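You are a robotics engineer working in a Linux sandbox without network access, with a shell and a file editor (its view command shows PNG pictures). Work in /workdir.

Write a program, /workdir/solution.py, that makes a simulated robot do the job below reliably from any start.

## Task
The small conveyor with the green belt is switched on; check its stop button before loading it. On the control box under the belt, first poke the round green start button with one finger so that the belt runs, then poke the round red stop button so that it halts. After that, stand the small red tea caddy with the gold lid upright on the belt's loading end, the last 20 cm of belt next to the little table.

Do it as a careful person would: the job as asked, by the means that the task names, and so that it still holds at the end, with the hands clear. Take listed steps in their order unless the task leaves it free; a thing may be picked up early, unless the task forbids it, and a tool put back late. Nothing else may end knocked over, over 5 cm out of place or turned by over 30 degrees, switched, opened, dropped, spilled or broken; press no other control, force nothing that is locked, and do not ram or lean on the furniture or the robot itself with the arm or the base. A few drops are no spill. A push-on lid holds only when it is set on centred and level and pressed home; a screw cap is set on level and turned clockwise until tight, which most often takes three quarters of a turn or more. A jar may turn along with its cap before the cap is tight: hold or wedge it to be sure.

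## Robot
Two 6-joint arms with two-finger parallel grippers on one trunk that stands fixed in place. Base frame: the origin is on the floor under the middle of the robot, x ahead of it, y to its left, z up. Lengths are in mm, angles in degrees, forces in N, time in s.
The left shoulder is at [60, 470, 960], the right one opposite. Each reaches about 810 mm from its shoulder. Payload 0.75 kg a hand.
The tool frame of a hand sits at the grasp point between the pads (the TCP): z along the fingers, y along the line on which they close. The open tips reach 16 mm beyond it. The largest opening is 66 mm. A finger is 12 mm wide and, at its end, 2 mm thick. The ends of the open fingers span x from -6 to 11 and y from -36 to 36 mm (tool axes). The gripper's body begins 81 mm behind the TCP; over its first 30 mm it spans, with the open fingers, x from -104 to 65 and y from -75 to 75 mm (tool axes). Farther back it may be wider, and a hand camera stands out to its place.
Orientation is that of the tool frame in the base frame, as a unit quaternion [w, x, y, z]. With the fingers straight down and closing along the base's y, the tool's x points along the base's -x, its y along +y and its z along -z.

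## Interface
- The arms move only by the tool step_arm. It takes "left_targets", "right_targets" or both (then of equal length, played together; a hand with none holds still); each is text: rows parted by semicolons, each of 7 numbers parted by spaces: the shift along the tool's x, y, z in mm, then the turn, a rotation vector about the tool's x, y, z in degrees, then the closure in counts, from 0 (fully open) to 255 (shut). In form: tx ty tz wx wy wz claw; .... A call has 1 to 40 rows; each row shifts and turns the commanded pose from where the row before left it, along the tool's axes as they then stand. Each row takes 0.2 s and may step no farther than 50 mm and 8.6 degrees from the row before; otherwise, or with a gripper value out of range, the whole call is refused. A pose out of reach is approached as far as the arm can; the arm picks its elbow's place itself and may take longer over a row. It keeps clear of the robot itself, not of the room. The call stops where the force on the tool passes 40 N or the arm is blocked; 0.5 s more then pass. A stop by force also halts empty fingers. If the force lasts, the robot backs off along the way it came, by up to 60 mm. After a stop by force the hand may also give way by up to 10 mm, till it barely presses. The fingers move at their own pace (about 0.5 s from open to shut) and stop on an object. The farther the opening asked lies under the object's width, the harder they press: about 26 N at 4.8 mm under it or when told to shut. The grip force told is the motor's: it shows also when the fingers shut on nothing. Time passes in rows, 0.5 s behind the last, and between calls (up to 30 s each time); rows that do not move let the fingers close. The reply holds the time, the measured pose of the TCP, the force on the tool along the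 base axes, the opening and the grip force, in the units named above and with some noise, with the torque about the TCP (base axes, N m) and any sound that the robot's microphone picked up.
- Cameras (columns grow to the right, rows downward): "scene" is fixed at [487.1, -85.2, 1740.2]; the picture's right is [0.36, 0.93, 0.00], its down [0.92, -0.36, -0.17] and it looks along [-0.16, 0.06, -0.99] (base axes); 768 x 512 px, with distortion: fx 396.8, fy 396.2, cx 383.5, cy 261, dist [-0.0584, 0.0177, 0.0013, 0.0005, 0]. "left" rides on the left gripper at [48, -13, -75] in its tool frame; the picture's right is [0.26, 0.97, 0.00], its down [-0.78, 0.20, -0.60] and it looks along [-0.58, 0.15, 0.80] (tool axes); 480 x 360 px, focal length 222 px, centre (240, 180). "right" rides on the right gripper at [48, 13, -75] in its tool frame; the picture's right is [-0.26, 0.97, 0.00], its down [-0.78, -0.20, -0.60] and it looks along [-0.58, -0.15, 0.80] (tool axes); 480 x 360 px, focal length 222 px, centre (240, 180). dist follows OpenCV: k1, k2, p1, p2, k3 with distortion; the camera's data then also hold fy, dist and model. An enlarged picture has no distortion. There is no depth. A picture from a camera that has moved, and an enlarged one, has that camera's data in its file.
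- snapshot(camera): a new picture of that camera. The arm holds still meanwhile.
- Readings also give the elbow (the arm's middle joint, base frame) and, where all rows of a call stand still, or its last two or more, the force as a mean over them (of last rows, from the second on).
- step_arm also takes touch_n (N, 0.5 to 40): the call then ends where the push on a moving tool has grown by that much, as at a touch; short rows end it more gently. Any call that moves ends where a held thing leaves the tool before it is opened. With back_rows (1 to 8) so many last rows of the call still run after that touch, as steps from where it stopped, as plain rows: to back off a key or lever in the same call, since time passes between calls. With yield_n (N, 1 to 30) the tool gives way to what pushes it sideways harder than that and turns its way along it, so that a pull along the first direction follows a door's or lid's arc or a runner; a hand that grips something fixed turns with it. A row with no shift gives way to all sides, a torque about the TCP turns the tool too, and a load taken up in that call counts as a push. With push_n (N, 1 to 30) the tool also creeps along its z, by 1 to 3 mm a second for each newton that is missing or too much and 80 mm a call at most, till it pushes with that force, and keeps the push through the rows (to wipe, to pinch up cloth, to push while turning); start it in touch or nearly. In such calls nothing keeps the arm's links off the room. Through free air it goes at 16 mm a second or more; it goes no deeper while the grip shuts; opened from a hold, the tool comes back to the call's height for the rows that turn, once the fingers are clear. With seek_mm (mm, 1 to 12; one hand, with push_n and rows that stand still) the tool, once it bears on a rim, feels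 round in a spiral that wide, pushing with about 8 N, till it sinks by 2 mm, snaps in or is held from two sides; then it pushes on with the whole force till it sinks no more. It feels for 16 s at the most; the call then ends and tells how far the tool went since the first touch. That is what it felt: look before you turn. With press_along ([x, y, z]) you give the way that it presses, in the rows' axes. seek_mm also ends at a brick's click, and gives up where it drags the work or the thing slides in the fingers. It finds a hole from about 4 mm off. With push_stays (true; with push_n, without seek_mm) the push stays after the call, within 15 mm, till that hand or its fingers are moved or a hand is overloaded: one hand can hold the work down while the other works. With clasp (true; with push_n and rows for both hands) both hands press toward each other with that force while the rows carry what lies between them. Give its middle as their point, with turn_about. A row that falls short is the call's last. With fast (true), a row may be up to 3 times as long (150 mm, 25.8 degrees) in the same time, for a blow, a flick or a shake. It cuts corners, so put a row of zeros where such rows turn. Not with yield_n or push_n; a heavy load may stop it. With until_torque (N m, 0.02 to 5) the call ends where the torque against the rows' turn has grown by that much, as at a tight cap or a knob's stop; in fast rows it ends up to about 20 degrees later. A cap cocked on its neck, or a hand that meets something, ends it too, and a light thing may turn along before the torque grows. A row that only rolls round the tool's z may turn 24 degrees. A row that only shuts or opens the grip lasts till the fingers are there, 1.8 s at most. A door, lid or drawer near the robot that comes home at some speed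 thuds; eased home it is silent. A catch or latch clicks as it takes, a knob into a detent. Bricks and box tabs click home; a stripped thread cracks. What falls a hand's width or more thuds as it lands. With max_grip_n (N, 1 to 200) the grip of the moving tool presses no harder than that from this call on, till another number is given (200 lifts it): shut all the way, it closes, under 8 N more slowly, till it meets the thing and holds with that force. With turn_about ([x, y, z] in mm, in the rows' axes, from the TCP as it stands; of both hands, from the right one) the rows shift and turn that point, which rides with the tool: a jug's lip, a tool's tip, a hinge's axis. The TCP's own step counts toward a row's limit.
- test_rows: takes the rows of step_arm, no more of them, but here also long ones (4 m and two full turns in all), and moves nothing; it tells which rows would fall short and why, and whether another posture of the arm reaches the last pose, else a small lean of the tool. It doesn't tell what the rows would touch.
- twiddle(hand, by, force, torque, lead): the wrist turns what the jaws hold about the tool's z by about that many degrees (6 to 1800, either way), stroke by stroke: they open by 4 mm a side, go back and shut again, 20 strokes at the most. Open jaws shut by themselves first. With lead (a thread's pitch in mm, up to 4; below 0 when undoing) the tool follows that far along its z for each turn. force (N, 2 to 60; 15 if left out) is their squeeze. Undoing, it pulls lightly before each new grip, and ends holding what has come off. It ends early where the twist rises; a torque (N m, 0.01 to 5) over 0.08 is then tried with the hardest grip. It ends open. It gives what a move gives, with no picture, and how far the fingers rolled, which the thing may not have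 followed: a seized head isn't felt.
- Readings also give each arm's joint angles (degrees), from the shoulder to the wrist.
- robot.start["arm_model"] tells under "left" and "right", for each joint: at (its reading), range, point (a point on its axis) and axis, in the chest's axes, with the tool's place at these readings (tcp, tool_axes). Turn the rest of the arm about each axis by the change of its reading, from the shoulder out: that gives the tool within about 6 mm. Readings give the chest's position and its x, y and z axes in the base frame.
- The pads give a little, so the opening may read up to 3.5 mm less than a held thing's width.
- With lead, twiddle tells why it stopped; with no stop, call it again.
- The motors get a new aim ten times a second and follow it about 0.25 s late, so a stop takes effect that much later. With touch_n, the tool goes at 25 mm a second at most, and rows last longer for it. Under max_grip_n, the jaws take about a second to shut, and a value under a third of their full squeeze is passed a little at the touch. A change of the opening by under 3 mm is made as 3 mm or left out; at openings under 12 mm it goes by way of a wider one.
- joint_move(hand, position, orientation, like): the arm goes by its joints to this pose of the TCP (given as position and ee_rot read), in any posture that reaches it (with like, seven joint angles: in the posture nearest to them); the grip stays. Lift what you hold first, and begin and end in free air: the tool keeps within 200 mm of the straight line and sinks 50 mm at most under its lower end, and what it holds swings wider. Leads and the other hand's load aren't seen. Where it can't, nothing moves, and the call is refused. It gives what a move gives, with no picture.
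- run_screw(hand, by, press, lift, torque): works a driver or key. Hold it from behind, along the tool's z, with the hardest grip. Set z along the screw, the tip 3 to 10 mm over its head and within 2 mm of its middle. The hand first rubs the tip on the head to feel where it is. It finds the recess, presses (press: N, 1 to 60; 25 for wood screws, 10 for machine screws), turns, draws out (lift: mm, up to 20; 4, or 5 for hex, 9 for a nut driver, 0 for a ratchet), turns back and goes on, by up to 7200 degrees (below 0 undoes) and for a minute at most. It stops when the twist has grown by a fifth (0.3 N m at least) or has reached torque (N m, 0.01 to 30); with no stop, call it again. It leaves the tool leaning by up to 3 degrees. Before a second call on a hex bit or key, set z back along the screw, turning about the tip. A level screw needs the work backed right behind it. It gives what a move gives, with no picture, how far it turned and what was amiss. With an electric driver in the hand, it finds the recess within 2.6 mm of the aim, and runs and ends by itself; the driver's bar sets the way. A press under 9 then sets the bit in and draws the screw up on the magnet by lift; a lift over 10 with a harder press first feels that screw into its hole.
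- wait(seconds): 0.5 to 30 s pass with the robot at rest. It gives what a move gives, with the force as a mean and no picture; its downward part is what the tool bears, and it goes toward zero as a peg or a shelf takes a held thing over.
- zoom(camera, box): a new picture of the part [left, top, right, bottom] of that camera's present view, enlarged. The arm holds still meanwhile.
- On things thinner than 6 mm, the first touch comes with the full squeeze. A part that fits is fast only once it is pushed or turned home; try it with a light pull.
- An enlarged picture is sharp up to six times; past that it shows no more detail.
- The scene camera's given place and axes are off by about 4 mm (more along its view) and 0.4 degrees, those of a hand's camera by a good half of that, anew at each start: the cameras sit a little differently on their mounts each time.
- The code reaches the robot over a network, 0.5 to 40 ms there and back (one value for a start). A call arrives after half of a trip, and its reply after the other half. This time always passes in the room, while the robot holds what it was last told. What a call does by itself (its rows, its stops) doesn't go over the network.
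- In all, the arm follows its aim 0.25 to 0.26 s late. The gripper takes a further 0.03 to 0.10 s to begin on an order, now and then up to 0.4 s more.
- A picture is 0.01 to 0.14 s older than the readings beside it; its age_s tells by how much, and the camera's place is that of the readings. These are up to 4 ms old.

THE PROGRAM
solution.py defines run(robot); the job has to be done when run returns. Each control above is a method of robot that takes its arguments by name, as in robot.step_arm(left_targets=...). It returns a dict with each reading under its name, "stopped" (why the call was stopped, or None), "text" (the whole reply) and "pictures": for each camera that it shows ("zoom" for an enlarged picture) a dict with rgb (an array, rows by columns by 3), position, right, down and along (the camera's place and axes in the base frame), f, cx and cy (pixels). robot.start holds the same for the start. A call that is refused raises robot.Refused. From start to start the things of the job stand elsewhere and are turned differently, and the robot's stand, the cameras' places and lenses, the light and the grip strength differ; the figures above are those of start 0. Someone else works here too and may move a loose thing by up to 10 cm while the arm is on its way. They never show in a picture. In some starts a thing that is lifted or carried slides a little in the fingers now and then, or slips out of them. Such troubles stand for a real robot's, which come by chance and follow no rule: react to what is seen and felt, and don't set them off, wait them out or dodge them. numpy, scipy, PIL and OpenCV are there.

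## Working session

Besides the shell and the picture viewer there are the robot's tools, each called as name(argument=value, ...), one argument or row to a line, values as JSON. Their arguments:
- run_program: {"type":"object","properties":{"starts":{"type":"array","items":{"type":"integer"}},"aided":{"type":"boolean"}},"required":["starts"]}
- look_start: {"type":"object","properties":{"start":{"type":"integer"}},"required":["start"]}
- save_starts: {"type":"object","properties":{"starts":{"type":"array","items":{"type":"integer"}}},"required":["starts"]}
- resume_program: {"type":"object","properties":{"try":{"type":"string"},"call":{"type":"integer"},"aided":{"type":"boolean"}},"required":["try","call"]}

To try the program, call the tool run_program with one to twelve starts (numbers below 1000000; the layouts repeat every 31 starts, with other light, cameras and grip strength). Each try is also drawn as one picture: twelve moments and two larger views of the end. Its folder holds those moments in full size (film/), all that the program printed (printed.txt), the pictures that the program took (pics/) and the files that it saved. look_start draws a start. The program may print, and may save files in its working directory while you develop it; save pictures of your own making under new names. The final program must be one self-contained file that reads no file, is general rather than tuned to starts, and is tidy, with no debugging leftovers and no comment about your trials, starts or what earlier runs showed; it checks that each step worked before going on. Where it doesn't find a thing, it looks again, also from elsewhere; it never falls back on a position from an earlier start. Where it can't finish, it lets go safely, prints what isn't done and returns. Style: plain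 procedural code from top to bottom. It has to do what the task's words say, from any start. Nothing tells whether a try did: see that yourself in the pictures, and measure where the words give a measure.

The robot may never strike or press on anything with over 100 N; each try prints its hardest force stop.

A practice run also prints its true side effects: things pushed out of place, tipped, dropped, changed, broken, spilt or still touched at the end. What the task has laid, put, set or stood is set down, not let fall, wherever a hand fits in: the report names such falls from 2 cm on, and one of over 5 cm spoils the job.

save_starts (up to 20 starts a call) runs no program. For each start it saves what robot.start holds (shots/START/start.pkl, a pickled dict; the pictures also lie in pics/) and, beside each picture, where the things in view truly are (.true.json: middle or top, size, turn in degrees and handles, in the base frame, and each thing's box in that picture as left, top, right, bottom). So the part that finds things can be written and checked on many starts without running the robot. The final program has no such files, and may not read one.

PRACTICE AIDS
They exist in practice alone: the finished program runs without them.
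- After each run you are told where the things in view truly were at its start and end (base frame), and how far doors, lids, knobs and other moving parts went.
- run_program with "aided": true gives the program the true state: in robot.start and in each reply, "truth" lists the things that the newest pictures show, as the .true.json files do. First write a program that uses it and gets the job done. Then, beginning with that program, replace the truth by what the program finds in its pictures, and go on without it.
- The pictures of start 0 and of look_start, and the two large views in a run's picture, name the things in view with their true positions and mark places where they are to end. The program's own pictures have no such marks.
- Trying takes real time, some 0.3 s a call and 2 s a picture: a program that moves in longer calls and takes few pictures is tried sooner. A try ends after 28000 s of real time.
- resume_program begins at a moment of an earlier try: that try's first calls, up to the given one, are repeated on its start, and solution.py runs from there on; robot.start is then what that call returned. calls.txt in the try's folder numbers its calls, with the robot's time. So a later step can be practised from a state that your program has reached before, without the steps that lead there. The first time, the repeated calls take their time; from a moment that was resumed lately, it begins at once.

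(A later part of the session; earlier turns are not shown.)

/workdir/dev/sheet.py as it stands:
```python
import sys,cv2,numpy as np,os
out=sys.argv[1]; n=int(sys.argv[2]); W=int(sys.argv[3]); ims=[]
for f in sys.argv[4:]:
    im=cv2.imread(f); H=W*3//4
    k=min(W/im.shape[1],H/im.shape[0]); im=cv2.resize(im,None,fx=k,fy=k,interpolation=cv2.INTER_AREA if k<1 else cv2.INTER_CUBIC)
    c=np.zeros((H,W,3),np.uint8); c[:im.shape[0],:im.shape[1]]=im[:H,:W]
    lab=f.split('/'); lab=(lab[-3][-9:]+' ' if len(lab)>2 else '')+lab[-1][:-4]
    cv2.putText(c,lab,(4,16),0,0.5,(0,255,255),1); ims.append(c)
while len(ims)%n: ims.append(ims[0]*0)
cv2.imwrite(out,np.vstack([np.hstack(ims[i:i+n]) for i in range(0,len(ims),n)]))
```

run_program(
  starts=[0,1,3,12,17,22],
  aided=true,
)

```text
start 0: the program ran to its end; ended at 130 s after 139 calls; force stops 0; side effects: none; picture: runs/011_start0/film.png
truly, at the start (base frame, mm): date coder start button middle [418.0, -150.0, 708.0], slid to -0.0 (shut 0.0, open 5.0); date coder stop button middle [418.0, -200.0, 708.0], slid to -0.0 (shut 0.0, open 5.0); small tea caddy middle [381.0, 247.0, 818.0], turned 142.0 degrees; date coder infeed top [620.0, -120.0, 800.0], turned -90.0 degrees; date coder power switch middle [413.0, -80.0, 700.0], turned to 90.0 degrees (shut 0.0, open 90.0); ink cartridge middle [430.0, -660.0, 832.0], turned -90.0 degrees; packed tea box middle [680.0, 210.0, 830.0], turned -177.0 degrees
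truly, at the end (base frame, mm): date coder start button middle [418.0, -150.0, 708.0], slid to -0.0 (shut 0.0, open 5.0); date coder stop button middle [418.0, -200.0, 708.0], slid to -0.0 (shut 0.0, open 5.0); small tea caddy middle [623.0, -87.0, 818.0], turned 90.0 degrees; date coder infeed top [620.0, -120.0, 800.0], turned -90.0 degrees; small tea caddy middle [440.0, 457.0, 818.0], turned 90.0 degrees; ink cartridge middle [430.0, -660.0, 832.0], turned -90.0 degrees; packed tea box middle [680.0, 555.0, 830.0], turned 177.0 degrees; packed tea box middle [680.0, 440.0, 830.0], turned -177.0 degrees
truly, parts that move: date coder start button slides from 0 (shut) to 5 (open) mm: -0 at the start, -0 to 5 on the way, -0 at the end; date coder stop button slides from 0 (shut) to 5 (open) mm: -0 at the start, -0 to 4.7 on the way, -0 at the end; date coder power switch turns from 0 (shut) to 90 (open) degrees: 90 at the start, 90 to 90 on the way, 90 at the end
7 q=[ 31  52   0  58  14  28 -10]   ['[622.0, -89.0, 830.0]2']
   over 7.6 bearing 5.1 free 4.67
t=113.0 r d=[-0. -0. -3.] p=[636.6 -96.5 838.8] F=[3.6 2.6 4.9] w=43.7 q=[ 31  53   0  58  14  28 -10]   ['[622.0, -89.0, 828.0]2']
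   over 5.1 bearing 4.94 free 5.1
t=114.1 r d=[-0. -0. -3.] p=[636.7 -96.3 836.2] F=[5.2 3.5 4.8] w=43.7 q=[ 31  53   0  58  14  28 -10]   ['[622.0, -89.0, 825.0]2']
   over 2.5 bearing 4.77 free 4.94
t=115.3 r d=[-0. -0. -3.] p=[636.7 -96.5 833.1] F=[4.  2.8 5. ] w=43.7 q=[ 31  53   0  58  14  28 -10]   ['[622.0, -89.0, 822.0]2']
   over -0.6 bearing 5.02 free 4.77
t=116.4 r d=[-0. -0. -3.] p=[636.8 -96.4 830.4] F=[4.9 3.5 4.8] w=43.7 q=[ 31  54   0  58  14  27 -11]   ['[622.0, -89.0, 820.0]2']
   over -3.3 bearing 4.78 free 5.02
t=117.5 r d=[-0. -0. -3.] p=[637.1 -96.2 829.9] F=[2.4 2.2 6.7] w=43.7 q=[ 31  54   0  58  15  27 -11]   ['[622.0, -88.0, 819.0]2']
   over -3.8 bearing 6.73 free 4.78
t=118.7 r d=[-0. -0. -3.] p=[637.3 -96.  829.6] F=[-8.3 -4.   8.6] w=43.7 q=[ 31  54   0  58  15  27 -11]   ['[622.0, -88.0, 819.0]2']
   over -4.1 bearing 8.56 free 4.78
t=119.8 r d=[-0. -0. -3.] p=[638.2 -95.7 829.3] F=[-1.3 -0.5  9.3] w=43.7 q=[ 31  54   0  59  15  26 -12]   ['[623.0, -88.0, 819.0]1']
   over -4.4 bearing 9.34 free 4.78
t=120.9 r d=[-0. -0. -3.] p=[638.6 -95.4 829.1] F=[-11.5  -5.7  11.6] w=43.7 q=[ 31  54   0  59  15  26 -12]   ['[623.0, -87.0, 818.0]1']
   over -4.6 bearing 11.64 free 4.78
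t=121.7 r d=[ 0.   0.  10.7] p=[638.6 -95.7 829.1] F=[2.3 3.1 3.6] w=43.7 q=[ 31  54   0  59  15  26 -12]   ['[623.0, -87.0, 818.0]1']
t=123.0 r d=[0. 0. 0.] p=[635.7 -96.3 826.4] F=[-1.1  0.2  2.8] w=65.8 q=[ 31  54   0  59  15  27 -12]   ['[623.0, -87.0, 818.0]0']
t=124.3 r d=[  0.    0.  103.6] p=[634.6 -98.3 895. ] F=[-2.  -2.  -8.7] w=65.8 q=[31 50  0 52 11 41 -6]   ['[623.0, -87.0, 818.0]0']
t=125.5 r d=[ 0.  0. 35.] p=[636.5 -98.2 929.1] F=[-1.2 -1.  -9.5] w=65.8 q=[31 48  0 47 10 46 -5]   ['[623.0, -87.0, 818.0]0']
t=128.8 r d=[-346.5 -401.8  100.9] p=[ 296.7 -495.6 1070.8] F=[12.8 -0.8  6.3] w=65.8 q=[ -7 -26   0 113   1  88  -7]   ['[623.0, -87.0, 818.0]0']
t=129.8 r d=[ -6.7  -4.4 -40.8] p=[ 287.2 -501.5 1031.7] F=[12.   0.9  5.7] w=65.8 q=[ -8 -27   0 121   1  82  -9]   ['[623.0, -87.0, 818.0]0']
lids [array([618., -89., 836.]), array([434. , 451.5, 836. ])] [2206.2 -405.6]
caddy at [618. -89. 836.] from end 109.11777924123388 1.2372463144522858
Done: the belt ran and stopped, and the red caddy stands on its loading end.

start 1: the program ran to its end; ended at 128 s after 136 calls; force stops 0; side effects: none; picture: runs/011_start1/film.png
truly, at the start (base frame, mm): date coder start button middle [418.0, -150.0, 708.0], slid to -0.0 (shut 0.0, open 5.0); date coder stop button middle [418.0, -200.0, 708.0], slid to -0.0 (shut 0.0, open 5.0); small tea caddy middle [343.0, 179.0, 818.0], turned -6.0 degrees; date coder infeed top [620.0, -120.0, 800.0], turned -90.0 degrees; date coder power switch middle [413.0, -80.0, 700.0], turned to 90.0 degrees (shut 0.0, open 90.0); ink cartridge middle [430.0, -660.0, 832.0], turned -90.0 degrees; small tea caddy middle [347.0, 350.0, 818.0], turned 90.0 degrees; packed tea box middle [680.0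, 210.0, 830.0], turned -177.0 degrees
truly, at the end (base frame, mm): date coder start button middle [418.0, -150.0, 708.0], slid to -0.0 (shut 0.0, open 5.0); date coder stop button middle [418.0, -200.0, 708.0], slid to -0.0 (shut 0.0, open 5.0); small tea caddy middle [613.0, -90.0, 818.0], turned -42.0 degrees; date coder infeed top [620.0, -120.0, 800.0], turned -90.0 degrees; small tea caddy middle [347.0, 350.0, 818.0], turned 90.0 degrees; ink cartridge middle [430.0, -660.0, 832.0], turned -90.0 degrees
truly, parts that move: date coder start button slides from 0 (shut) to 5 (open) mm: -0 at the start, -0 to 4.4 on the way, -0 at the end; date coder stop button slides from 0 (shut) to 5 (open) mm: -0 at the start, -0 to 4.8 on the way, -0 at the end; date coder power switch turns from 0 (shut) to 90 (open) degrees: 90 at the start, 90 to 90 on the way, 90 at the end
.8 bearing 4.64 free 4.15
t=109.8 r d=[-0. -0. -3.] p=[611.8 -81.8 839.9] F=[-3.  -2.9  4.9] w=45.2 q=[36 49  0 66 -6 22  5]   ['[610.0, -91.0, 827.0]1']
   over 10.8 bearing 4.91 free 4.64
t=111.0 r d=[-0. -0. -3.] p=[612.4 -81.5 839.5] F=[4.3 2.1 5.2] w=45.2 q=[36 49  0 66 -6 22  5]   ['[611.0, -91.0, 827.0]1']
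   over 10.4 bearing 5.17 free 4.64
t=112.1 r d=[-0. -0. -3.] p=[612.3 -81.8 837.2] F=[5.  2.5 5.3] w=45.2 q=[36 49  0 66 -6 21  6]   ['[611.0, -91.0, 824.0]1']
   over 8.1 bearing 5.26 free 4.64
t=113.2 r d=[-0. -0. -3.] p=[612.3 -81.7 834.1] F=[4.4 2.9 5.7] w=45.2 q=[36 50  0 66 -6 21  6]   ['[611.0, -91.0, 821.0]1']
   over 5.0 bearing 5.72 free 5.26
t=114.3 r d=[-0. -0. -3.] p=[611.9 -81.9 831.1] F=[-8.1 -7.2  6.4] w=45.2 q=[36 50  0 66 -6 21  6]   ['[610.0, -91.0, 818.0]1']
   over 2.0 bearing 6.4 free 5.72
t=115.4 r d=[-0. -0. -3.] p=[612.4 -81.4 831. ] F=[-1.6 -2.2  7.1] w=45.2 q=[36 50  0 66 -7 20  6]   ['[611.0, -91.0, 818.0]1']
   over 1.9 bearing 7.14 free 6.4
t=116.5 r d=[-0. -0. -3.] p=[613.1 -80.7 831. ] F=[-1.4 -2.4  9.3] w=45.2 q=[36 50  0 66 -7 20  6]   ['[612.0, -90.0, 818.0]1']
   over 1.9 bearing 9.3 free 6.4
t=117.7 r d=[-0. -0. -3.] p=[613.6 -80.4 830.6] F=[-4.  -3.5 10.9] w=45.2 q=[36 50  0 66 -7 20  6]   ['[612.0, -90.0, 818.0]1']
   over 1.5 bearing 10.94 free 6.4
t=118.8 r d=[-0. -0. -3.] p=[614.1 -80.1 830.5] F=[-10.   -8.7  13. ] w=45.2 q=[36 50  0 66 -7 19  6]   ['[613.0, -89.0, 818.0]0']
   over 1.4 bearing 13.0 free 6.4
t=119.5 r d=[ 0.   0.  11.4] p=[613.6 -80.1 830.7] F=[-11.3  -9.8   4.8] w=45.2 q=[36 50  0 66 -7 20  6]   ['[613.0, -89.0, 818.0]0']
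t=120.8 r d=[0. 0. 0.] p=[612.4 -81.4 828.1] F=[-10.6  -7.6   3.2] w=66.1 q=[36 50  0 66 -7 21  6]   ['[613.0, -90.0, 818.0]0']
t=122.2 r d=[  0.    0.  101.9] p=[609.9 -81.4 895.7] F=[-1.6 -0.9 -9.1] w=66.1 q=[36 45  0 61 -4 34  3]   ['[613.0, -90.0, 818.0]0']
t=123.3 r d=[ 0.   0.  34.3] p=[610.9 -80.7 930.1] F=[-1.6 -1.8 -8.7] w=66.1 q=[36 44  0 57 -4 39  3]   ['[613.0, -90.0, 818.0]0']
t=126.6 r d=[-320.9 -419.3   99.9] p=[ 297.8 -498.9 1066.9] F=[10.9 -0.8  4. ] w=66.1 q=[ -8 -25   0 113   1  88  -8]   ['[613.0, -90.0, 818.0]0']
t=127.3 r d=[ -7.8  -1.1 -36.9] p=[ 287.6 -500.4 1030.6] F=[12.4 -0.7  6.3] w=66.1 q=[ -8 -27   0 121   1  82  -8]   ['[613.0, -90.0, 818.0]0']
lids [array([612.3, -80.4, 836. ])] [2042.5]
caddy at [612.3 -80.4 836. ] from end 112.55858323028812 -8.866167634959181
Done: the belt ran and stopped, and the red caddy stands on its loading end.

start 3: the program ran to its end; ended at 141 s after 148 calls; force stops 0; side effects: none; picture: runs/011_start3/film.png
truly, at the start (base frame, mm): date coder start button middle [418.0, -200.0, 708.0], slid to -0.0 (shut 0.0, open 5.0); date coder stop button middle [418.0, -250.0, 708.0], slid to -0.0 (shut 0.0, open 5.0); small tea caddy middle [563.0, 253.0, 818.0], turned -50.0 degrees; date coder infeed top [620.0, -170.0, 800.0], turned -90.0 degrees; date coder power switch middle [413.0, -130.0, 700.0], turned to 90.0 degrees (shut 0.0, open 90.0); packed tea box middle [680.0, 160.0, 830.0], turned -177.0 degrees; small tea caddy middle [440.0, 395.0, 818.0], turned 90.0 degrees; packed tea box middle [680.0, 275.0, 830.0], turned -180.0 degrees
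truly, at the end (base frame, mm): date coder start button middle [418.0, -200.0, 708.0], slid to -0.0 (shut 0.0, open 5.0); date coder stop button middle [418.0, -250.0, 708.0], slid to -0.0 (shut 0.0, open 5.0); small tea caddy middle [584.0, -136.0, 818.0], turned -111.0 degrees; date coder infeed top [620.0, -170.0, 800.0], turned -90.0 degrees; small tea caddy middle [440.0, 395.0, 818.0], turned 90.0 degrees; ink cartridge middle [430.0, -710.0, 832.0], turned -90.0 degrees; packed tea box middle [680.0, 505.0, 830.0], turned 177.0 degrees
truly, parts that move: date coder start button slides from 0 (shut) to 5 (open) mm: -0 at the start, -0 to 5 on the way, -0 at the end; date coder stop button slides from 0 (shut) to 5 (open) mm: -0 at the start, -0 to 4.8 on the way, -0 at the end; date coder power switch turns from 0 (shut) to 90 (open) degrees: 90 at the start, 90 to 90 on the way, 90 at the end
0. -0. -3.] p=[ 587.8 -128.3  832.7] F=[4.2 3.6 5.2] w=45.2 q=[33 46  0 66 -2 40  3]   ['[582.0, -137.0, 829.0]1']
   over 8.3 bearing 5.15 free 5.57
t=124.5 r d=[-0. -0. -3.] p=[ 588.3 -128.4  830.1] F=[4.7 3.7 5.1] w=45.2 q=[33 47  0 66 -2 39  3]   ['[582.0, -137.0, 826.0]1']
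   over 5.7 bearing 5.1 free 5.15
t=125.6 r d=[-0. -0. -3.] p=[ 587.8 -128.5  826.3] F=[0.6 0.8 4.8] w=45.2 q=[33 47  0 66 -2 39  3]   ['[581.0, -137.0, 822.0]1']
   over 1.9 bearing 4.83 free 5.1
t=126.8 r d=[-0. -0. -3.] p=[ 587.8 -128.9  824.5] F=[5.5 3.4 5.1] w=45.2 q=[33 47  0 66 -2 39  3]   ['[581.0, -137.0, 821.0]1']
   over 0.1 bearing 5.07 free 4.83
t=127.9 r d=[-0. -0. -3.] p=[ 587.8 -128.5  822.1] F=[0.4 0.8 5.9] w=45.2 q=[33 47  0 66 -2 38  3]   ['[582.0, -137.0, 818.0]1']
   over -2.3 bearing 5.9 free 4.83
t=129.0 r d=[-0. -0. -3.] p=[ 588.  -128.4  821.9] F=[-5.2 -3.2  7.5] w=45.2 q=[33 47  0 66 -2 38  3]   ['[582.0, -137.0, 818.0]1']
   over -2.5 bearing 7.5 free 5.9
t=130.1 r d=[-0. -0. -3.] p=[ 589.1 -127.9  822. ] F=[3.8 3.1 9.4] w=45.2 q=[33 47  0 67 -2 38  3]   ['[583.0, -137.0, 818.0]1']
   over -2.4 bearing 9.39 free 5.9
t=131.3 r d=[-0. -0. -3.] p=[ 589.9 -127.5  822. ] F=[ 0.1  0.6 10.7] w=45.2 q=[33 47  0 67 -3 37  3]   ['[583.0, -136.0, 818.0]0']
   over -2.4 bearing 10.7 free 5.9
t=132.4 r d=[-0. -0. -3.] p=[ 590.3 -127.1  821.4] F=[-1.2 -0.6 13.5] w=45.2 q=[33 48  0 67 -3 37  3]   ['[584.0, -136.0, 818.0]0']
   over -3.0 bearing 13.47 free 5.9
t=133.1 r d=[ 0.   0.  11.3] p=[ 590.2 -127.3  821.5] F=[3.9 3.3 3.9] w=45.2 q=[33 47  0 67 -3 37  3]   ['[584.0, -136.0, 818.0]0']
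t=134.9 r d=[0. 0. 0.] p=[ 589.6 -126.8  821.5] F=[-0.7 -0.2 -0.1] w=66.0 q=[33 47  0 67 -2 37  3]   ['[584.0, -136.0, 818.0]0']
t=136.2 r d=[  0.    0.  108.5] p=[ 585.9 -132.1  896.9] F=[-3.5 -3.5 -8.9] w=66.0 q=[33 43  0 59 -2 53  3]   ['[584.0, -136.0, 818.0]0']
t=137.3 r d=[ 0.   0.  33.1] p=[ 588.1 -130.3  930.4] F=[-2.4 -2.9 -9.6] w=66.0 q=[33 42  0 54 -2 59  2]   ['[584.0, -136.0, 818.0]0']
t=140.4 r d=[-298.1 -369.7   99.6] p=[ 297.7 -496.9 1064. ] F=[12.6 -1.1  4.9] w=66.0 q=[ -7 -26   0 114   1  87  -8]   ['[584.0, -136.0, 818.0]0']
t=141.2 r d=[ -7.7  -3.1 -34. ] p=[ 287.5 -498.9 1031.5] F=[11.5 -1.6  6.9] w=66.0 q=[ -8 -27   0 121   1  82  -8]   ['[584.0, -136.0, 818.0]0']
lids [array([ 591.9, -136.7,  836. ])] [177.7]
caddy at [ 591.9 -136.7  836. ] from end 112.83383238867943 -38.831665508061555
Done: the belt ran and stopped, and the red caddy stands on its loading end.

start 12: the program ran to its end; ended at 126 s after 133 calls; force stops 0; side effects: none; picture: runs/011_start12/film.png
truly, at the start (base frame, mm): date coder start button middle [419.0, -100.0, 708.0], slid to -0.0 (shut 0.0, open 5.0); date coder stop button middle [419.0, -150.0, 708.0], slid to -0.0 (shut 0.0, open 5.0); small tea caddy middle [470.0, 209.0, 818.0], turned -85.0 degrees; date coder infeed top [620.0, -70.0, 800.0], turned -90.0 degrees; small tea caddy middle [359.0, 400.0, 818.0], turned 90.0 degrees; date coder power switch middle [413.0, -30.0, 700.0], turned to 90.0 degrees (shut 0.0, open 90.0); packed tea box middle [680.0, 260.0, 830.0], turned -177.0 degrees
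truly, at the end (base frame, mm): date coder start button middle [419.0, -100.0, 708.0], slid to -0.0 (shut 0.0, open 5.0); date coder stop button middle [419.0, -150.0, 708.0], slid to -0.0 (shut 0.0, open 5.0); small tea caddy middle [621.0, -37.0, 818.0], turned -127.0 degrees; date coder infeed top [620.0, -70.0, 800.0], turned -90.0 degrees; ink cartridge middle [430.0, -610.0, 832.0], turned -90.0 degrees
truly, parts that move: date coder start button slides from 0 (shut) to 5 (open) mm: -0 at the start, -0 to 5 on the way, -0 at the end; date coder stop button slides from 0 (shut) to 5 (open) mm: -0 at the start, -0 to 4 on the way, -0 at the end; date coder power switch turns from 0 (shut) to 90 (open) degrees: 90 at the start, 90 to 90 on the way, 90 at the end
   over 15.1 bearing 5.07 free 4.96
t=107.2 r d=[-0. -0. -3.] p=[621.1 -20.  835.3] F=[-4.6 -2.9  4.7] w=42.9 q=[39 58  0 52 -6 21  7]   ['[619.0, -38.0, 828.0]0']
   over 9.0 bearing 4.67 free 5.07
t=108.4 r d=[-0. -0. -3.] p=[621.6 -19.6 834.4] F=[4.1 3.4 4.9] w=42.9 q=[39 58  0 52 -7 20  7]   ['[620.0, -37.0, 827.0]0']
   over 8.1 bearing 4.89 free 4.67
t=109.5 r d=[-0. -0. -3.] p=[621.4 -20.  831.2] F=[1.5 1.2 4.7] w=42.9 q=[39 58  0 52 -7 20  8]   ['[619.0, -38.0, 823.0]0']
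   over 4.9 bearing 4.69 free 4.67
t=110.6 r d=[-0. -0. -3.] p=[621.2 -20.5 825.7] F=[-1.9 -1.6  4.5] w=42.9 q=[39 59  0 52 -7 20  8]   ['[619.0, -38.0, 818.0]0']
   over -0.6 bearing 4.53 free 4.69
t=111.7 r d=[-0. -0. -3.] p=[621.6 -20.1 825.7] F=[-1.5 -1.   5.3] w=42.9 q=[39 59  0 52 -7 19  8]   ['[620.0, -38.0, 818.0]0']
   over -0.6 bearing 5.3 free 4.53
t=112.8 r d=[-0. -0. -3.] p=[621.8 -19.9 825.8] F=[-12.4 -10.6   8. ] w=42.9 q=[39 59  0 52 -7 19  8]   ['[620.0, -38.0, 818.0]0']
   over -0.5 bearing 8.0 free 4.53
t=114.0 r d=[-0. -0. -3.] p=[622.7 -19.2 826. ] F=[1.  0.7 7.8] w=42.9 q=[39 59  0 52 -7 19  8]   ['[621.0, -37.0, 818.0]0']
   over -0.3 bearing 7.82 free 4.53
t=115.1 r d=[-0. -0. -3.] p=[623.  -18.9 825.9] F=[3.4 3.1 8.9] w=42.9 q=[39 59  0 52 -7 18  8]   ['[621.0, -37.0, 818.0]0']
   over -0.4 bearing 8.88 free 4.53
t=116.2 r d=[-0. -0. -3.] p=[623.2 -18.7 825.8] F=[-8.  -7.2 11.7] w=42.9 q=[39 59  0 52 -7 18  8]   ['[621.0, -37.0, 818.0]0']
   over -0.5 bearing 11.72 free 4.53
t=116.9 r d=[ 0.  0. 12.] p=[623.1 -18.7 826. ] F=[-4.8 -4.2  2.8] w=42.9 q=[39 59  0 52 -7 18  8]   ['[621.0, -37.0, 818.0]0']
t=119.1 r d=[0. 0. 0.] p=[623.1 -18.7 826. ] F=[7.3 7.2 0.1] w=65.9 q=[39 59  0 52 -7 18  8]   ['[621.0, -37.0, 818.0]0']
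t=120.4 r d=[  0.   0. 104.] p=[619.9 -21.6 893.5] F=[-2.7 -1.9 -7.9] w=65.9 q=[39 54  0 48 -4 31  5]   ['[621.0, -37.0, 818.0]0']
t=121.9 r d=[ 0.   0.  36.5] p=[623.  -19.7 932.1] F=[-1.9 -0.4 -7.2] w=65.9 q=[39 53  0 42 -4 38  4]   ['[621.0, -37.0, 818.0]0']
t=125.4 r d=[-333.  -480.3   97.9] p=[ 294.8 -498.7 1068.3] F=[10.2 -0.3  3.3] w=65.9 q=[ -8 -26   0 114   1  88  -8]   ['[621.0, -37.0, 818.0]0']
t=126.2 r d=[ -4.8  -1.3 -38.3] p=[ 287.9 -501.1 1032.9] F=[11.6 -0.6  5.3] w=65.9 q=[ -8 -27   0 121   1  82  -8]   ['[621.0, -37.0, 818.0]0']
lids [array([630.9, -36.3, 836. ])] [2321.4]
caddy at [630.9 -36.3 836. ] from end 116.58747862912212 -1.529628117435521
Done: the belt ran and stopped, and the red caddy stands on its loading end.

start 17: the program ran to its end; ended at 153 s after 165 calls; force stops 0; side effects: none; picture: runs/011_start17/film.png
truly, at the start (base frame, mm): date coder start button middle [468.0, -150.0, 708.0], slid to -0.0 (shut 0.0, open 5.0); date coder stop button middle [468.0, -200.0, 708.0], slid to -0.0 (shut 0.0, open 5.0); small tea caddy middle [566.0, 399.0, 818.0], turned -82.0 degrees; date coder infeed top [670.0, -120.0, 800.0], turned -90.0 degrees; date coder power switch middle [463.0, -80.0, 700.0], turned to 90.0 degrees (shut 0.0, open 90.0); packed tea box middle [730.0, 210.0, 830.0], turned -177.0 degrees
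truly, at the end (base frame, mm): date coder start button middle [468.0, -150.0, 708.0], slid to -0.0 (shut 0.0, open 5.0); date coder stop button middle [468.0, -200.0, 708.0], slid to -0.0 (shut 0.0, open 5.0); small tea caddy middle [637.0, -84.0, 818.0], turned -150.0 degrees; date coder infeed top [670.0, -120.0, 800.0], turned -90.0 degrees; small tea caddy middle [490.0, 523.0, 818.0], turned 90.0 degrees; ink cartridge middle [480.0, -660.0, 832.0], turned -90.0 degrees
truly, parts that move: date coder start button slides from 0 (shut) to 5 (open) mm: -0 at the start, -0 to 5 on the way, -0 at the end; date coder stop button slides from 0 (shut) to 5 (open) mm: -0 at the start, -0 to 4.9 on the way, -0 at the end; date coder power switch turns from 0 (shut) to 90 (open) degrees: 90 at the start, 90 to 90 on the way, 90 at the end
earing 4.93 free 5.35
t=135.2 r d=[-0. -0. -3.] p=[641.9 -81.  841.9] F=[-2.1 -0.1  4.8] w=43.5 q=[34 52  0 64  4 12 -2]   ['[636.0, -85.0, 830.0]1']
   over 10.2 bearing 4.79 free 4.93
t=136.3 r d=[-0. -0. -3.] p=[641.4 -80.9 838.6] F=[-5.8 -2.8  5.1] w=43.5 q=[34 52  0 64  4 12 -2]   ['[635.0, -85.0, 826.0]1']
   over 6.9 bearing 5.08 free 4.93
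t=137.4 r d=[-0. -0. -3.] p=[641.3 -81.1 835.8] F=[-4.3 -1.4  5.2] w=43.5 q=[34 53  0 64  4 12 -2]   ['[635.0, -85.0, 824.0]1']
   over 4.1 bearing 5.19 free 5.08
t=138.6 r d=[-0. -0. -3.] p=[641.4 -81.1 833.4] F=[-2.4 -0.5  5.2] w=43.5 q=[34 53  0 64  4 11 -2]   ['[635.0, -85.0, 821.0]1']
   over 1.7 bearing 5.19 free 5.19
t=139.7 r d=[-0. -0. -3.] p=[641.3 -81.2 830.4] F=[-3.5 -1.   6. ] w=43.5 q=[34 53  0 64  4 11 -2]   ['[635.0, -85.0, 818.0]1']
   over -1.3 bearing 6.02 free 5.19
t=140.8 r d=[-0. -0. -3.] p=[641.7 -81.  830.5] F=[-6.1 -2.9  7.2] w=43.5 q=[34 53  0 64  5 11 -3]   ['[635.0, -85.0, 818.0]1']
   over -1.2 bearing 7.17 free 6.02
t=141.9 r d=[-0. -0. -3.] p=[642.1 -80.8 830.2] F=[-15.3  -8.8  10.1] w=43.5 q=[34 53  0 64  5 11 -3]   ['[636.0, -85.0, 818.0]0']
   over -1.5 bearing 10.12 free 6.02
t=143.1 r d=[-0. -0. -3.] p=[643.1 -80.2 830.1] F=[-9.3 -5.  10.4] w=43.5 q=[34 54  0 64  5 10 -3]   ['[636.0, -84.0, 818.0]0']
   over -1.6 bearing 10.42 free 6.02
t=144.2 r d=[-0. -0. -3.] p=[643.9 -79.8 829.9] F=[-17.1  -9.7  12.8] w=43.5 q=[34 54  0 64  5 10 -3]   ['[637.0, -84.0, 818.0]0']
   over -1.8 bearing 12.75 free 6.02
t=144.9 r d=[ 0.   0.  11.5] p=[643.8 -79.8 830.2] F=[-7.  -5.2  3.6] w=43.5 q=[34 54  0 64  5 10 -3]   ['[637.0, -84.0, 818.0]0']
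t=146.2 r d=[0. 0. 0.] p=[642.1 -80.6 827.8] F=[-8.7 -5.5  3.2] w=66.0 q=[34 54  0 64  5 11 -3]   ['[637.0, -84.0, 818.0]0']
t=147.5 r d=[  0.    0.  102.2] p=[640.3 -82.1 894.8] F=[-0.5  0.1 -8.2] w=66.0 q=[33 48  0 60  3 24  0]   ['[637.0, -84.0, 818.0]0']
t=148.7 r d=[ 0.   0.  35.2] p=[643.1 -80.5 929.1] F=[-0.9  1.3 -9. ] w=66.0 q=[33 46  0 56  2 29  0]   ['[637.0, -84.0, 818.0]0']
t=152.0 r d=[-353.1 -419.5  100.9] p=[ 296.3 -496.3 1073.5] F=[11.8  0.1  5. ] w=66.0 q=[ -7 -25   0 112   1  90  -7]   ['[637.0, -84.0, 818.0]0']
t=152.9 r d=[ -6.3  -3.7 -43.5] p=[ 286.8 -501.5 1031.5] F=[12.9 -0.7  5.6] w=66.0 q=[ -8 -26   0 121   1  83  -8]   ['[637.0, -84.0, 818.0]0']
lids [array([648. , -86.1, 836. ])] [245.3]
caddy at [648.  -86.1 836. ] from end 110.14288330078125 -39.0
Done: the belt ran and stopped, and the red caddy stands on its loading end.

start 22: the program ran to its end; ended at 151 s after 162 calls; force stops 0; side effects: none; picture: runs/011_start22/film.png
truly, at the start (base frame, mm): date coder start button middle [469.0, -150.0, 708.0], slid to -0.0 (shut 0.0, open 5.0); date coder stop button middle [469.0, -200.0, 708.0], slid to -0.0 (shut 0.0, open 5.0); small tea caddy middle [550.0, 264.0, 818.0], turned 171.0 degrees; date coder infeed top [670.0, -120.0, 800.0], turned -90.0 degrees; date coder power switch middle [463.0, -80.0, 700.0], turned to 90.0 degrees (shut 0.0, open 90.0); small tea caddy middle [562.0, 350.0, 818.0], turned 90.0 degrees; packed tea box middle [730.0, 210.0, 830.0], turned -177.0 degrees
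truly, at the end (base frame, mm): date coder start button middle [469.0, -150.0, 708.0], slid to -0.0 (shut 0.0, open 5.0); date coder stop button middle [469.0, -200.0, 708.0], slid to -0.0 (shut 0.0, open 5.0); small tea caddy middle [632.0, -87.0, 818.0], turned 126.0 degrees; date coder infeed top [670.0, -120.0, 800.0], turned -90.0 degrees; ink cartridge middle [480.0, -660.0, 832.0], turned -90.0 degrees; small tea caddy middle [562.0, 350.0, 818.0], turned 90.0 degrees
truly, parts that move: date coder start button slides from 0 (shut) to 5 (open) mm: -0 at the start, -0 to 5 on the way, -0 at the end; date coder stop button slides from 0 (shut) to 5 (open) mm: -0 at the start, -0 to 4.9 on the way, -0 at the end; date coder power switch turns from 0 (shut) to 90 (open) degrees: 90 at the start, 90 to 90 on the way, 90 at the end
=133.3 r d=[-0. -0. -3.] p=[630.9 -80.8 836.7] F=[-1.  -0.8  4.8] w=45.2 q=[34 52  0 64  0 17  0]   ['[629.0, -88.0, 829.0]0']
   over 13.0 bearing 4.84 free 4.75
t=134.4 r d=[-0. -0. -3.] p=[631.  -80.9 834.5] F=[1.8 1.2 4.9] w=45.2 q=[34 52  0 64  0 17  0]   ['[630.0, -88.0, 827.0]0']
   over 10.8 bearing 4.86 free 4.84
t=135.5 r d=[-0. -0. -3.] p=[631.1 -81.2 830.7] F=[-0.4  0.2  4.8] w=45.2 q=[34 52  0 64  0 17  1]   ['[630.0, -88.0, 823.0]0']
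   over 7.0 bearing 4.79 free 4.86
t=136.7 r d=[-0. -0. -3.] p=[631.  -81.1 828.5] F=[1.1 1.2 4.8] w=45.2 q=[34 52  0 64  0 16  1]   ['[630.0, -88.0, 821.0]0']
   over 4.8 bearing 4.84 free 4.79
t=137.8 r d=[-0. -0. -3.] p=[631.1 -81.1 826.1] F=[-0.5  0.3  5.8] w=45.2 q=[34 53  0 64  0 16  1]   ['[630.0, -88.0, 818.0]0']
   over 2.4 bearing 5.77 free 4.84
t=138.9 r d=[-0. -0. -3.] p=[631.5 -80.9 826.1] F=[-5.6 -3.2  7.8] w=45.2 q=[34 53  0 64  0 16  1]   ['[630.0, -88.0, 818.0]0']
   over 2.4 bearing 7.81 free 5.77
t=140.1 r d=[-0. -0. -3.] p=[631.8 -80.8 825.9] F=[-12.2  -8.    9.6] w=45.2 q=[34 53  0 64  0 16  1]   ['[630.0, -88.0, 818.0]0']
   over 2.2 bearing 9.61 free 5.77
t=141.2 r d=[-0. -0. -3.] p=[632.6 -80.1 825.8] F=[-10.7  -6.9  10.7] w=45.2 q=[34 53  0 64  0 15  1]   ['[631.0, -87.0, 818.0]0']
   over 2.1 bearing 10.7 free 5.77
t=142.3 r d=[-0. -0. -3.] p=[633.1 -79.8 825.8] F=[-15.5  -9.8  12.6] w=45.2 q=[34 53  0 64  0 15  1]   ['[632.0, -87.0, 818.0]0']
   over 2.1 bearing 12.61 free 5.77
t=143.1 r d=[ 0.   0.  11.7] p=[633.  -79.7 825.9] F=[-0.2  0.4  3.5] w=45.2 q=[34 53  0 64  0 15  1]   ['[632.0, -87.0, 818.0]0']
t=144.4 r d=[0. 0. 0.] p=[631.7 -80.7 823.8] F=[1.7 0.9 2. ] w=65.9 q=[34 53  0 64  0 16  1]   ['[632.0, -87.0, 818.0]0']
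t=145.7 r d=[  0.    0.  106.2] p=[629.1 -81.4 897.2] F=[-2.6 -1.  -8.2] w=65.9 q=[34 47  0 59  0 29  1]   ['[632.0, -87.0, 818.0]0']
t=146.8 r d=[ 0.   0.  32.8] p=[630.1 -80.8 929.1] F=[-1.4 -1.6 -9.2] w=65.9 q=[34 45  0 56  0 34  0]   ['[632.0, -87.0, 818.0]0']
t=150.2 r d=[-340.1 -419.2  100.9] p=[ 297.1 -497.3 1068. ] F=[11.1 -1.6  5.7] w=65.9 q=[ -7 -26   0 114   1  88  -8]   ['[632.0, -87.0, 818.0]0']
t=150.9 r d=[ -7.1  -2.7 -38. ] p=[ 287.  -501.3 1031.3] F=[12.   0.8  6.1] w=65.9 q=[ -9 -27   0 121   1  82  -9]   ['[632.0, -87.0, 818.0]0']
lids [array([630.3, -91. , 836. ]), array([560.9, 344. , 836. ])] [280.   0.]
caddy at [630.3 -91.  836. ] from end 119.0 -38.666656494140625
Done: the belt ran and stopped, and the red caddy stands on its loading end.
```

```bash
cd /workdir; for s in 0 1 3 12 17 22; do echo "== $s"; grep -E '^(lids|plan|HOVER|GRASP|REFUSED)|stage' runs/011_start$s/printed.txt | sed 's/  */ /g' | cut -c1-150; done | head -150
```

```text
== 0
lids [array([374.6, 241.8, 836. ]), array([434. , 451.5, 836. ])] [ 251.8 -405. ]
plan left [374.6 241.8 836. ] to [330. 138. 836.] lift 25 swivel 0 pitch 76 wrist 346
HOVER off [17.2 5. -4.5]
 stage 104 top [388.1 244.5 833.3] miss [-3.5 -1.3 -4.6] axis [ 0.1 -5.5 99.8]
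 stage 82 top [388.1 242.7 834. ] miss [ 1.7 -3.2 0.9] axis [ 0.8 -6. 99.8]
 stage 62 top [386.6 242.4 834.5] miss [ 4.7 -1.1 1.2] axis [ 0.8 -6. 99.8]
 stage 44 top [385.4 242.4 834.5] miss [ 1. -0.1 -0.3] axis [ 0.8 -6. 99.8]
 stage 28 top [385.4 242.4 834.5] miss [ 0.3 0.5 -0.8] axis [ 0.8 -6. 99.8]
 stage 14 top [385.4 242.4 834.5] miss [-0.8 0.3 -0.1] axis [ 0.8 -6. 99.8]
 stage 0 top [385.4 242.4 834.5] miss [-3.5 0. -1.9] axis [ 0.8 -6. 99.8]
GRASP left tcp-scene [ 8.4 2.3 -4.2]
lids [array([341., 136., 836.]), array([434. , 451.4, 836. ])] [ 149.8 -405.2]
plan right [341. 136. 836.] to [616.8 -99.9 836. ] lift 40 swivel 0 pitch 48 wrist 534
HOVER off [20.5 -0.4 2. ]
 stage 104 top [362.6 136.9 842.2] miss [-11.9 -4.3 -4.1] axis [10.3 -3.6 99.4]
 stage 82 top [359.7 137.2 843.7] miss [-1.3 2.3 -2.1] axis [ 8.8 -3. 99.6]
 stage 62 top [358.9 137. 843.9] miss [ 0.5 4.1 -0.7] axis [ 8.8 -3. 99.6]
 stage 44 top [358.3 136.6 843.8] miss [ 0.4 0.5 -0.8] axis [ 8.8 -3. 99.6]
 stage 28 top [358.3 136.6 843.8] miss [-0.3 0.5 -0.3] axis [ 8.8 -3. 99.6]
 stage 14 top [358.3 136.6 843.8] miss [-0.5 0. 0.7] axis [ 8.8 -3. 99.6]
 stage 0 top [358.3 136.6 843.8] miss [-0.3 0.2 -0.7] axis [ 8.8 -3. 99.6]
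GRASP right tcp-scene [17.5 0.8 7.1]
lids [array([618., -89., 836.]), array([434. , 451.5, 836. ])] [2206.2 -405.6]
== 1
lids [array([341.3, 185.5, 836. ])] [147.2]
plan left [341.3 185.5 836. ] to [334. 148. 836.] lift 25 swivel 0 pitch 76 wrist 357
HOVER off [11.9 1.3 -7.2]
 stage 104 top [348.9 182.9 829.2] miss [-3. -5. -2.1] axis [ 7. 0.2 99.8]
 stage 82 top [348.4 181.9 830.7] miss [-0.2 -1.6 -1.6] axis [ 7.1 -1.4 99.7]
 stage 62 top [348.1 182.3 830.4] miss [ 4.1 -0.6 2.7] axis [ 7.1 -1.4 99.7]
 stage 44 top [347.3 182.3 830.5] miss [ 1.9 -0.6 0.2] axis [ 7.1 -1.4 99.7]
 stage 28 top [347.3 182.3 830.5] miss [-0.8 -0.3 -1.3] axis [ 7.1 -1.4 99.7]
 stage 14 top [347.3 182.3 830.5] miss [-3.7 0.4 -1.3] axis [ 7.1 -1.4 99.7]
 stage 0 top [347.3 182.3 830.5] miss [-1. 0.9 -0.2] axis [ 7.1 -1.4 99.7]
GRASP left tcp-scene [ 4.7 -3.2 -5.9]
lids [array([340., 140., 836.])] [101.7]
plan right [340. 140. 836.] to [611.7 -87.8 836. ] lift 40 swivel 0 pitch 48 wrist 538
HOVER off [-0.1 8.2 1.2]
 stage 104 top [337.7 147.5 838.1] miss [ 0.8 0.1 -3.4] axis [-3.6 -0. 99.9]
 stage 82 top [337.2 146.9 838.2] miss [ 0.4 1.6 -0.7] axis [-3.9 -0.3 99.9]
 stage 62 top [336.7 145.5 838.7] miss [ 0.6 0. -1. ] axis [-3.9 -0.3 99.9]
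 stage 44 top [337. 145.5 838.4] miss [-1.6 -1.3 0.3] axis [-3.9 -0.3 99.9]
 stage 28 top [337. 145.5 838.4] miss [ 1.2 -1.2 0.2] axis [-3.9 -0.3 99.9]
 stage 14 top [337. 145.5 838.4] miss [ 0.4 -1.5 -0.5] axis [-3.9 -0.3 99.9]
 stage 0 top [337. 145.5 838.4] miss [ 0.2 0.6 -0.5] axis [-3.9 -0.3 99.9]
GRASP right tcp-scene [-2.3 5.7 2.2]
lids [array([612.3, -80.4, 836. ])] [2042.5]
== 3
lids [array([571.6, 251.7, 836. ])] [101.5]
plan left [571.6 251.7 836. ] to [342. 94. 836.] lift 25 swivel 0 pitch 76 wrist 511
HOVER off [ 1.8 0.9 -7.7]
 stage 104 top [567.3 253.5 830.5] miss [ 3.5 1.3 -8.8] axis [ 3.8 -1.1 99.9]
 stage 82 top [565.5 253.4 830.7] miss [ 4.1 -1.8 -0.3] axis [ 2.5 -1.7 100. ]
 stage 62 top [565.1 253.8 831.1] miss [ 1.3 -0.4 2.4] axis [ 2.5 -1.7 100. ]
 stage 44 top [564.7 254.1 831.8] miss [ 0.8 0.6 -1.1] axis [ 2.5 -1.7 100. ]
 stage 28 top [564.7 254.1 831.8] miss [-1.1 0.6 -0.8] axis [ 2.5 -1.7 100. ]
 stage 14 top [564.7 254.1 831.8] miss [-3.7 0.7 -1.6] axis [ 2.5 -1.7 100. ]
 stage 0 top [564.7 254.1 831.8] miss [0.2 0.9 0.8] axis [ 2.5 -1.7 100. ]
GRASP left tcp-scene [-7.3 1.5 -3.4]
lids [array([347., 86., 836.])] [10.1]
plan right [347. 86. 836.] to [ 590. -144. 836.] lift 40 swivel 0 pitch 62 wrist 534
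HOVER off [-4.2 9.1 -7.4]
 stage 104 top [342.8 99. 834.6] miss [-8.5 -0.1 -5.4] axis [ -1.3 1.2 100. ]
 stage 82 top [342.1 98. 833.9] miss [-2.9 1. -2.2] axis [ -1.2 0.9 100. ]
 stage 62 top [341.5 97.6 834.4] miss [-0.5 0.4 -1.4] axis [ -1.2 0.9 100. ]
 stage 44 top [341.4 97.3 834.8] miss [-0.5 -0.3 0.2] axis [ -1.2 0.9 100. ]
 stage 28 top [341.4 97.3 834.8] miss [-0.6 -0.9 -0.2] axis [ -1.2 0.9 100. ]
 stage 14 top [341.4 97.3 834.8] miss [ 0.5 -1.2 0.6] axis [ -1.2 0.9 100. ]
 stage 0 top [341.4 97.3 834.8] miss [-0.6 -1.8 -0. ] axis [ -1.2 0.9 100. ]
GRASP right tcp-scene [-7.4 11.6 -1.5]
lids [array([ 591.9, -136.7, 836. ])] [177.7]
== 12
lids [array([476.8, 209.6, 836. ])] [37.6]
plan left [476.8 209.6 836. ] to [340. 194. 836.] lift 25 swivel 0 pitch 76 wrist 447
HOVER off [ 4.4 1.3 -2.8]
 stage 104 top [474.8 207.2 835.5] miss [-0.8 -5.8 -6.4] axis [ 4.8 3.4 99.8]
 stage 82 top [474.7 209.2 834.6] miss [ 6. -0.1 3.4] axis [ 5.4 4.4 99.8]
 stage 62 top [474.3 210.7 834.1] miss [ 0.9 1.7 -0.8] axis [ 5.4 4.4 99.8]
 stage 44 top [473.5 211.4 834.9] miss [ 0.7 2.3 -1.7] axis [ 5.4 4.4 99.8]
 stage 28 top [473.5 211.4 834.9] miss [0. 0.8 0.8] axis [ 5.4 4.4 99.8]
 stage 14 top [473.5 211.4 834.9] miss [-1.7 0.5 -0.2] axis [ 5.4 4.4 99.8]
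 stage 0 top [473.5 211.4 834.9] miss [-1.9 -0.5 -1.8] axis [ 5.4 4.4 99.8]
GRASP left tcp-scene [-4.2 2.9 -3.3]
lids [array([344. , 189.9, 836. ])] [0.]
plan right [344. 189.9 836. ] to [632.5 -39.8 836. ] lift 40 swivel 0 pitch 40 wrist 565
HOVER off [-10.6 21.5 -2.2]
 stage 104 top [332.6 210.8 837.3] miss [-9. 2.8 -4.7] axis [ -0.2 0.8 100. ]
 stage 82 top [331.2 208.4 837.1] miss [ 2.2 0.5 -1.3] axis [ -1.1 0.8 100. ]
 stage 62 top [331.4 207.2 837. ] miss [ 1. -1.1 -1.9] axis [ -1.1 0.8 100. ]
 stage 44 top [331.9 207.3 836.4] miss [-0. -2.1 1. ] axis [ -1.1 0.8 100. ]
 stage 28 top [331.9 207.3 836.4] miss [-0.3 -0.2 -0.3] axis [ -1.1 0.8 100. ]
 stage 14 top [331.9 207.3 836.4] miss [-0.6 0.1 -0.6] axis [ -1.1 0.8 100. ]
 stage 0 top [331.9 207.3 836.4] miss [ 0.3 0. -0.3] axis [ -1.1 0.8 100. ]
GRASP right tcp-scene [-11.9 17.8 0.5]
lids [array([630.9, -36.3, 836. ])] [2321.4]
== 17
lids [array([575.3, 392.5, 836. ])] [264.8]
plan left [575.3 392.5 836. ] to [396. 140. 836.] lift 25 swivel 0 pitch 76 wrist 476
HOVER off [ 2.4 10.9 -1.4]
 stage 104 top [573.5 402.6 834. ] miss [-0.1 1.4 -5. ] axis [ 8.3 6.2 99.5]
 stage 82 top [571.6 398.3 833.8] miss [ 4.6 -4.5 2.8] axis [ 7.4 1.6 99.7]
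 stage 62 top [570.2 399.4 834.1] miss [ 3. -2.3 -0.7] axis [ 7.4 1.6 99.7]
 stage 44 top [568.9 400.1 834.3] miss [ 1.7 1.3 -1. ] axis [ 7.4 1.6 99.7]
 stage 28 top [568.9 400.1 834.3] miss [-0.4 1.4 0. ] axis [ 7.4 1.6 99.7]
 stage 14 top [568.9 400.1 834.3] miss [-3.6 1.6 -1.5] axis [ 7.4 1.6 99.7]
 stage 0 top [568.9 400.1 834.3] miss [-2.7 0.3 -1.3] axis [ 7.4 1.6 99.7]
GRASP left tcp-scene [-8.7 7.6 -3.6]
lids [array([536.2, 332. , 836. ])] [165.6]
plan left [536.2 332. 836. ] to [396. 140. 836.] lift 25 swivel 0 pitch 76 wrist 451
HOVER off [ 3. 8.7 -2.6]
 stage 104 top [534.4 340.5 834.8] miss [ 0.2 1.1 -7.5] axis [ 9.4 4.8 99.4]
 stage 82 top [532.7 340.2 833.7] miss [ 5.8 -0.7 4.4] axis [ 8. 4.9 99.6]
 stage 62 top [531.2 340.1 834.2] miss [ 0.9 -2. -0.5] axis [ 8. 4.9 99.6]
 stage 44 top [529.7 340.2 834.1] miss [ 2.3 -0.9 0.1] axis [ 8. 4.9 99.6]
 stage 28 top [529.7 340.2 834.1] miss [-0.9 -0.5 0.2] axis [ 8. 4.9 99.6]
 stage 14 top [529.7 340.2 834.1] miss [-3.3 0.7 -1.5] axis [ 8. 4.9 99.6]
 stage 0 top [529.7 340.2 834.1] miss [-3.4 0.8 -2. ] axis [ 8. 4.9 99.6]
GRASP left tcp-scene [-9.5 8.2 -4.6]
lids [array([403.3, 138. , 836. ])] [0.]
plan right [403.3 138. 836. ] to [645.7 -95.8 836. ] lift 40 swivel 0 pitch 40 wrist 545
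HOVER off [-2.6 17.1 4.5]
 stage 104 top [400.4 153.4 841.6] miss [-4.7 -0.7 -3.8] axis [ 2.1 -3.6 99.9]
 stage 82 top [399.1 152.1 842.2] miss [ 2.7 0.2 -1.7] axis [ 3. -4.2 99.9]
 stage 62 top [397.8 151.4 842.5] miss [ 0.4 1. -1.5] axis [ 3. -4.2 99.9]
 stage 44 top [397.1 151.7 842.2] miss [-0.2 0.2 -0.2] axis [ 3. -4.2 99.9]
 stage 28 top [397.1 151.7 842.2] miss [-0.7 0.3 -0.6] axis [ 3. -4.2 99.9]
 stage 14 top [397.1 151.7 842.2] miss [-0.1 -0.3 0.2] axis [ 3. -4.2 99.9]
 stage 0 top [397.1 151.7 842.2] miss [-0.5 -0.5 -0.5] axis [ 3. -4.2 99.9]
GRASP right tcp-scene [-6.6 14. 5.5]
lids [array([648. , -86.1, 836. ])] [245.3]
== 22
lids [array([549. , 258.6, 836. ]), array([560.6, 343.8, 836. ])] [0.3 0. ]
plan left [549. 258.6 836. ] to [386. 140. 836.] lift 25 swivel -30 pitch 76 wrist 495
HOVER off [10.4 6.2 -7.4]
 stage 104 top [551.8 260.4 830.8] miss [-0.9 -4.7 -8.1] axis [ 3.8 -2.7 99.9]
 stage 82 top [553.9 262.3 830.3] miss [ 2.4 -0.7 1.8] axis [ 5.6 -2.1 99.8]
lids [array([607.7, 180.6, 836. ]), array([560.8, 344.2, 836. ])] [32.5 0. ]
plan left [607.7 180.6 836. ] to [384. 140. 836.] lift 25 swivel 0 pitch 64 wrist 534
HOVER off [ 6.5 2.9 -9.7]
 stage 104 top [611.9 183.4 825.9] miss [-3.1 -2. -5.4] axis [-3.1 -7.4 99.7]
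 stage 82 top [614. 185.3 828.1] miss [-1.8 2.5 -1.2] axis [-1.1 -9.6 99.5]
 stage 62 top [615. 186.3 828.7] miss [-1.8 3.5 -1.2] axis [-1.1 -9.6 99.5]
 stage 44 top [615.4 188.2 829.4] miss [ 1.1 2.1 -0.9] axis [-1.1 -9.6 99.5]
 stage 28 top [615.4 188.2 829.4] miss [ 0.2 -0. 0.5] axis [-1.1 -9.6 99.5]
 stage 14 top [615.4 188.2 829.4] miss [-0.2 0.3 0.2] axis [-1.1 -9.6 99.5]
 stage 0 top [615.4 188.2 829.4] miss [-0.1 0.4 -0.5] axis [-1.1 -9.6 99.5]
GRASP left tcp-scene [ 7.6 7.1 -7.1]
lids [array([387.8, 130. , 836. ]), array([560.8, 344.2, 836. ])] [190.8 0. ]
plan right [387.8 130. 836. ] to [629. -92. 836.] lift 40 swivel 0 pitch 42 wrist 535
```

```bash
cd /workdir && python3 dev/sheet.py /tmp/a.png 6 260 $(ls runs/011_start{0,1,3,12,17,22}/pics/*zoom.png)
```

```text
(no output)
```

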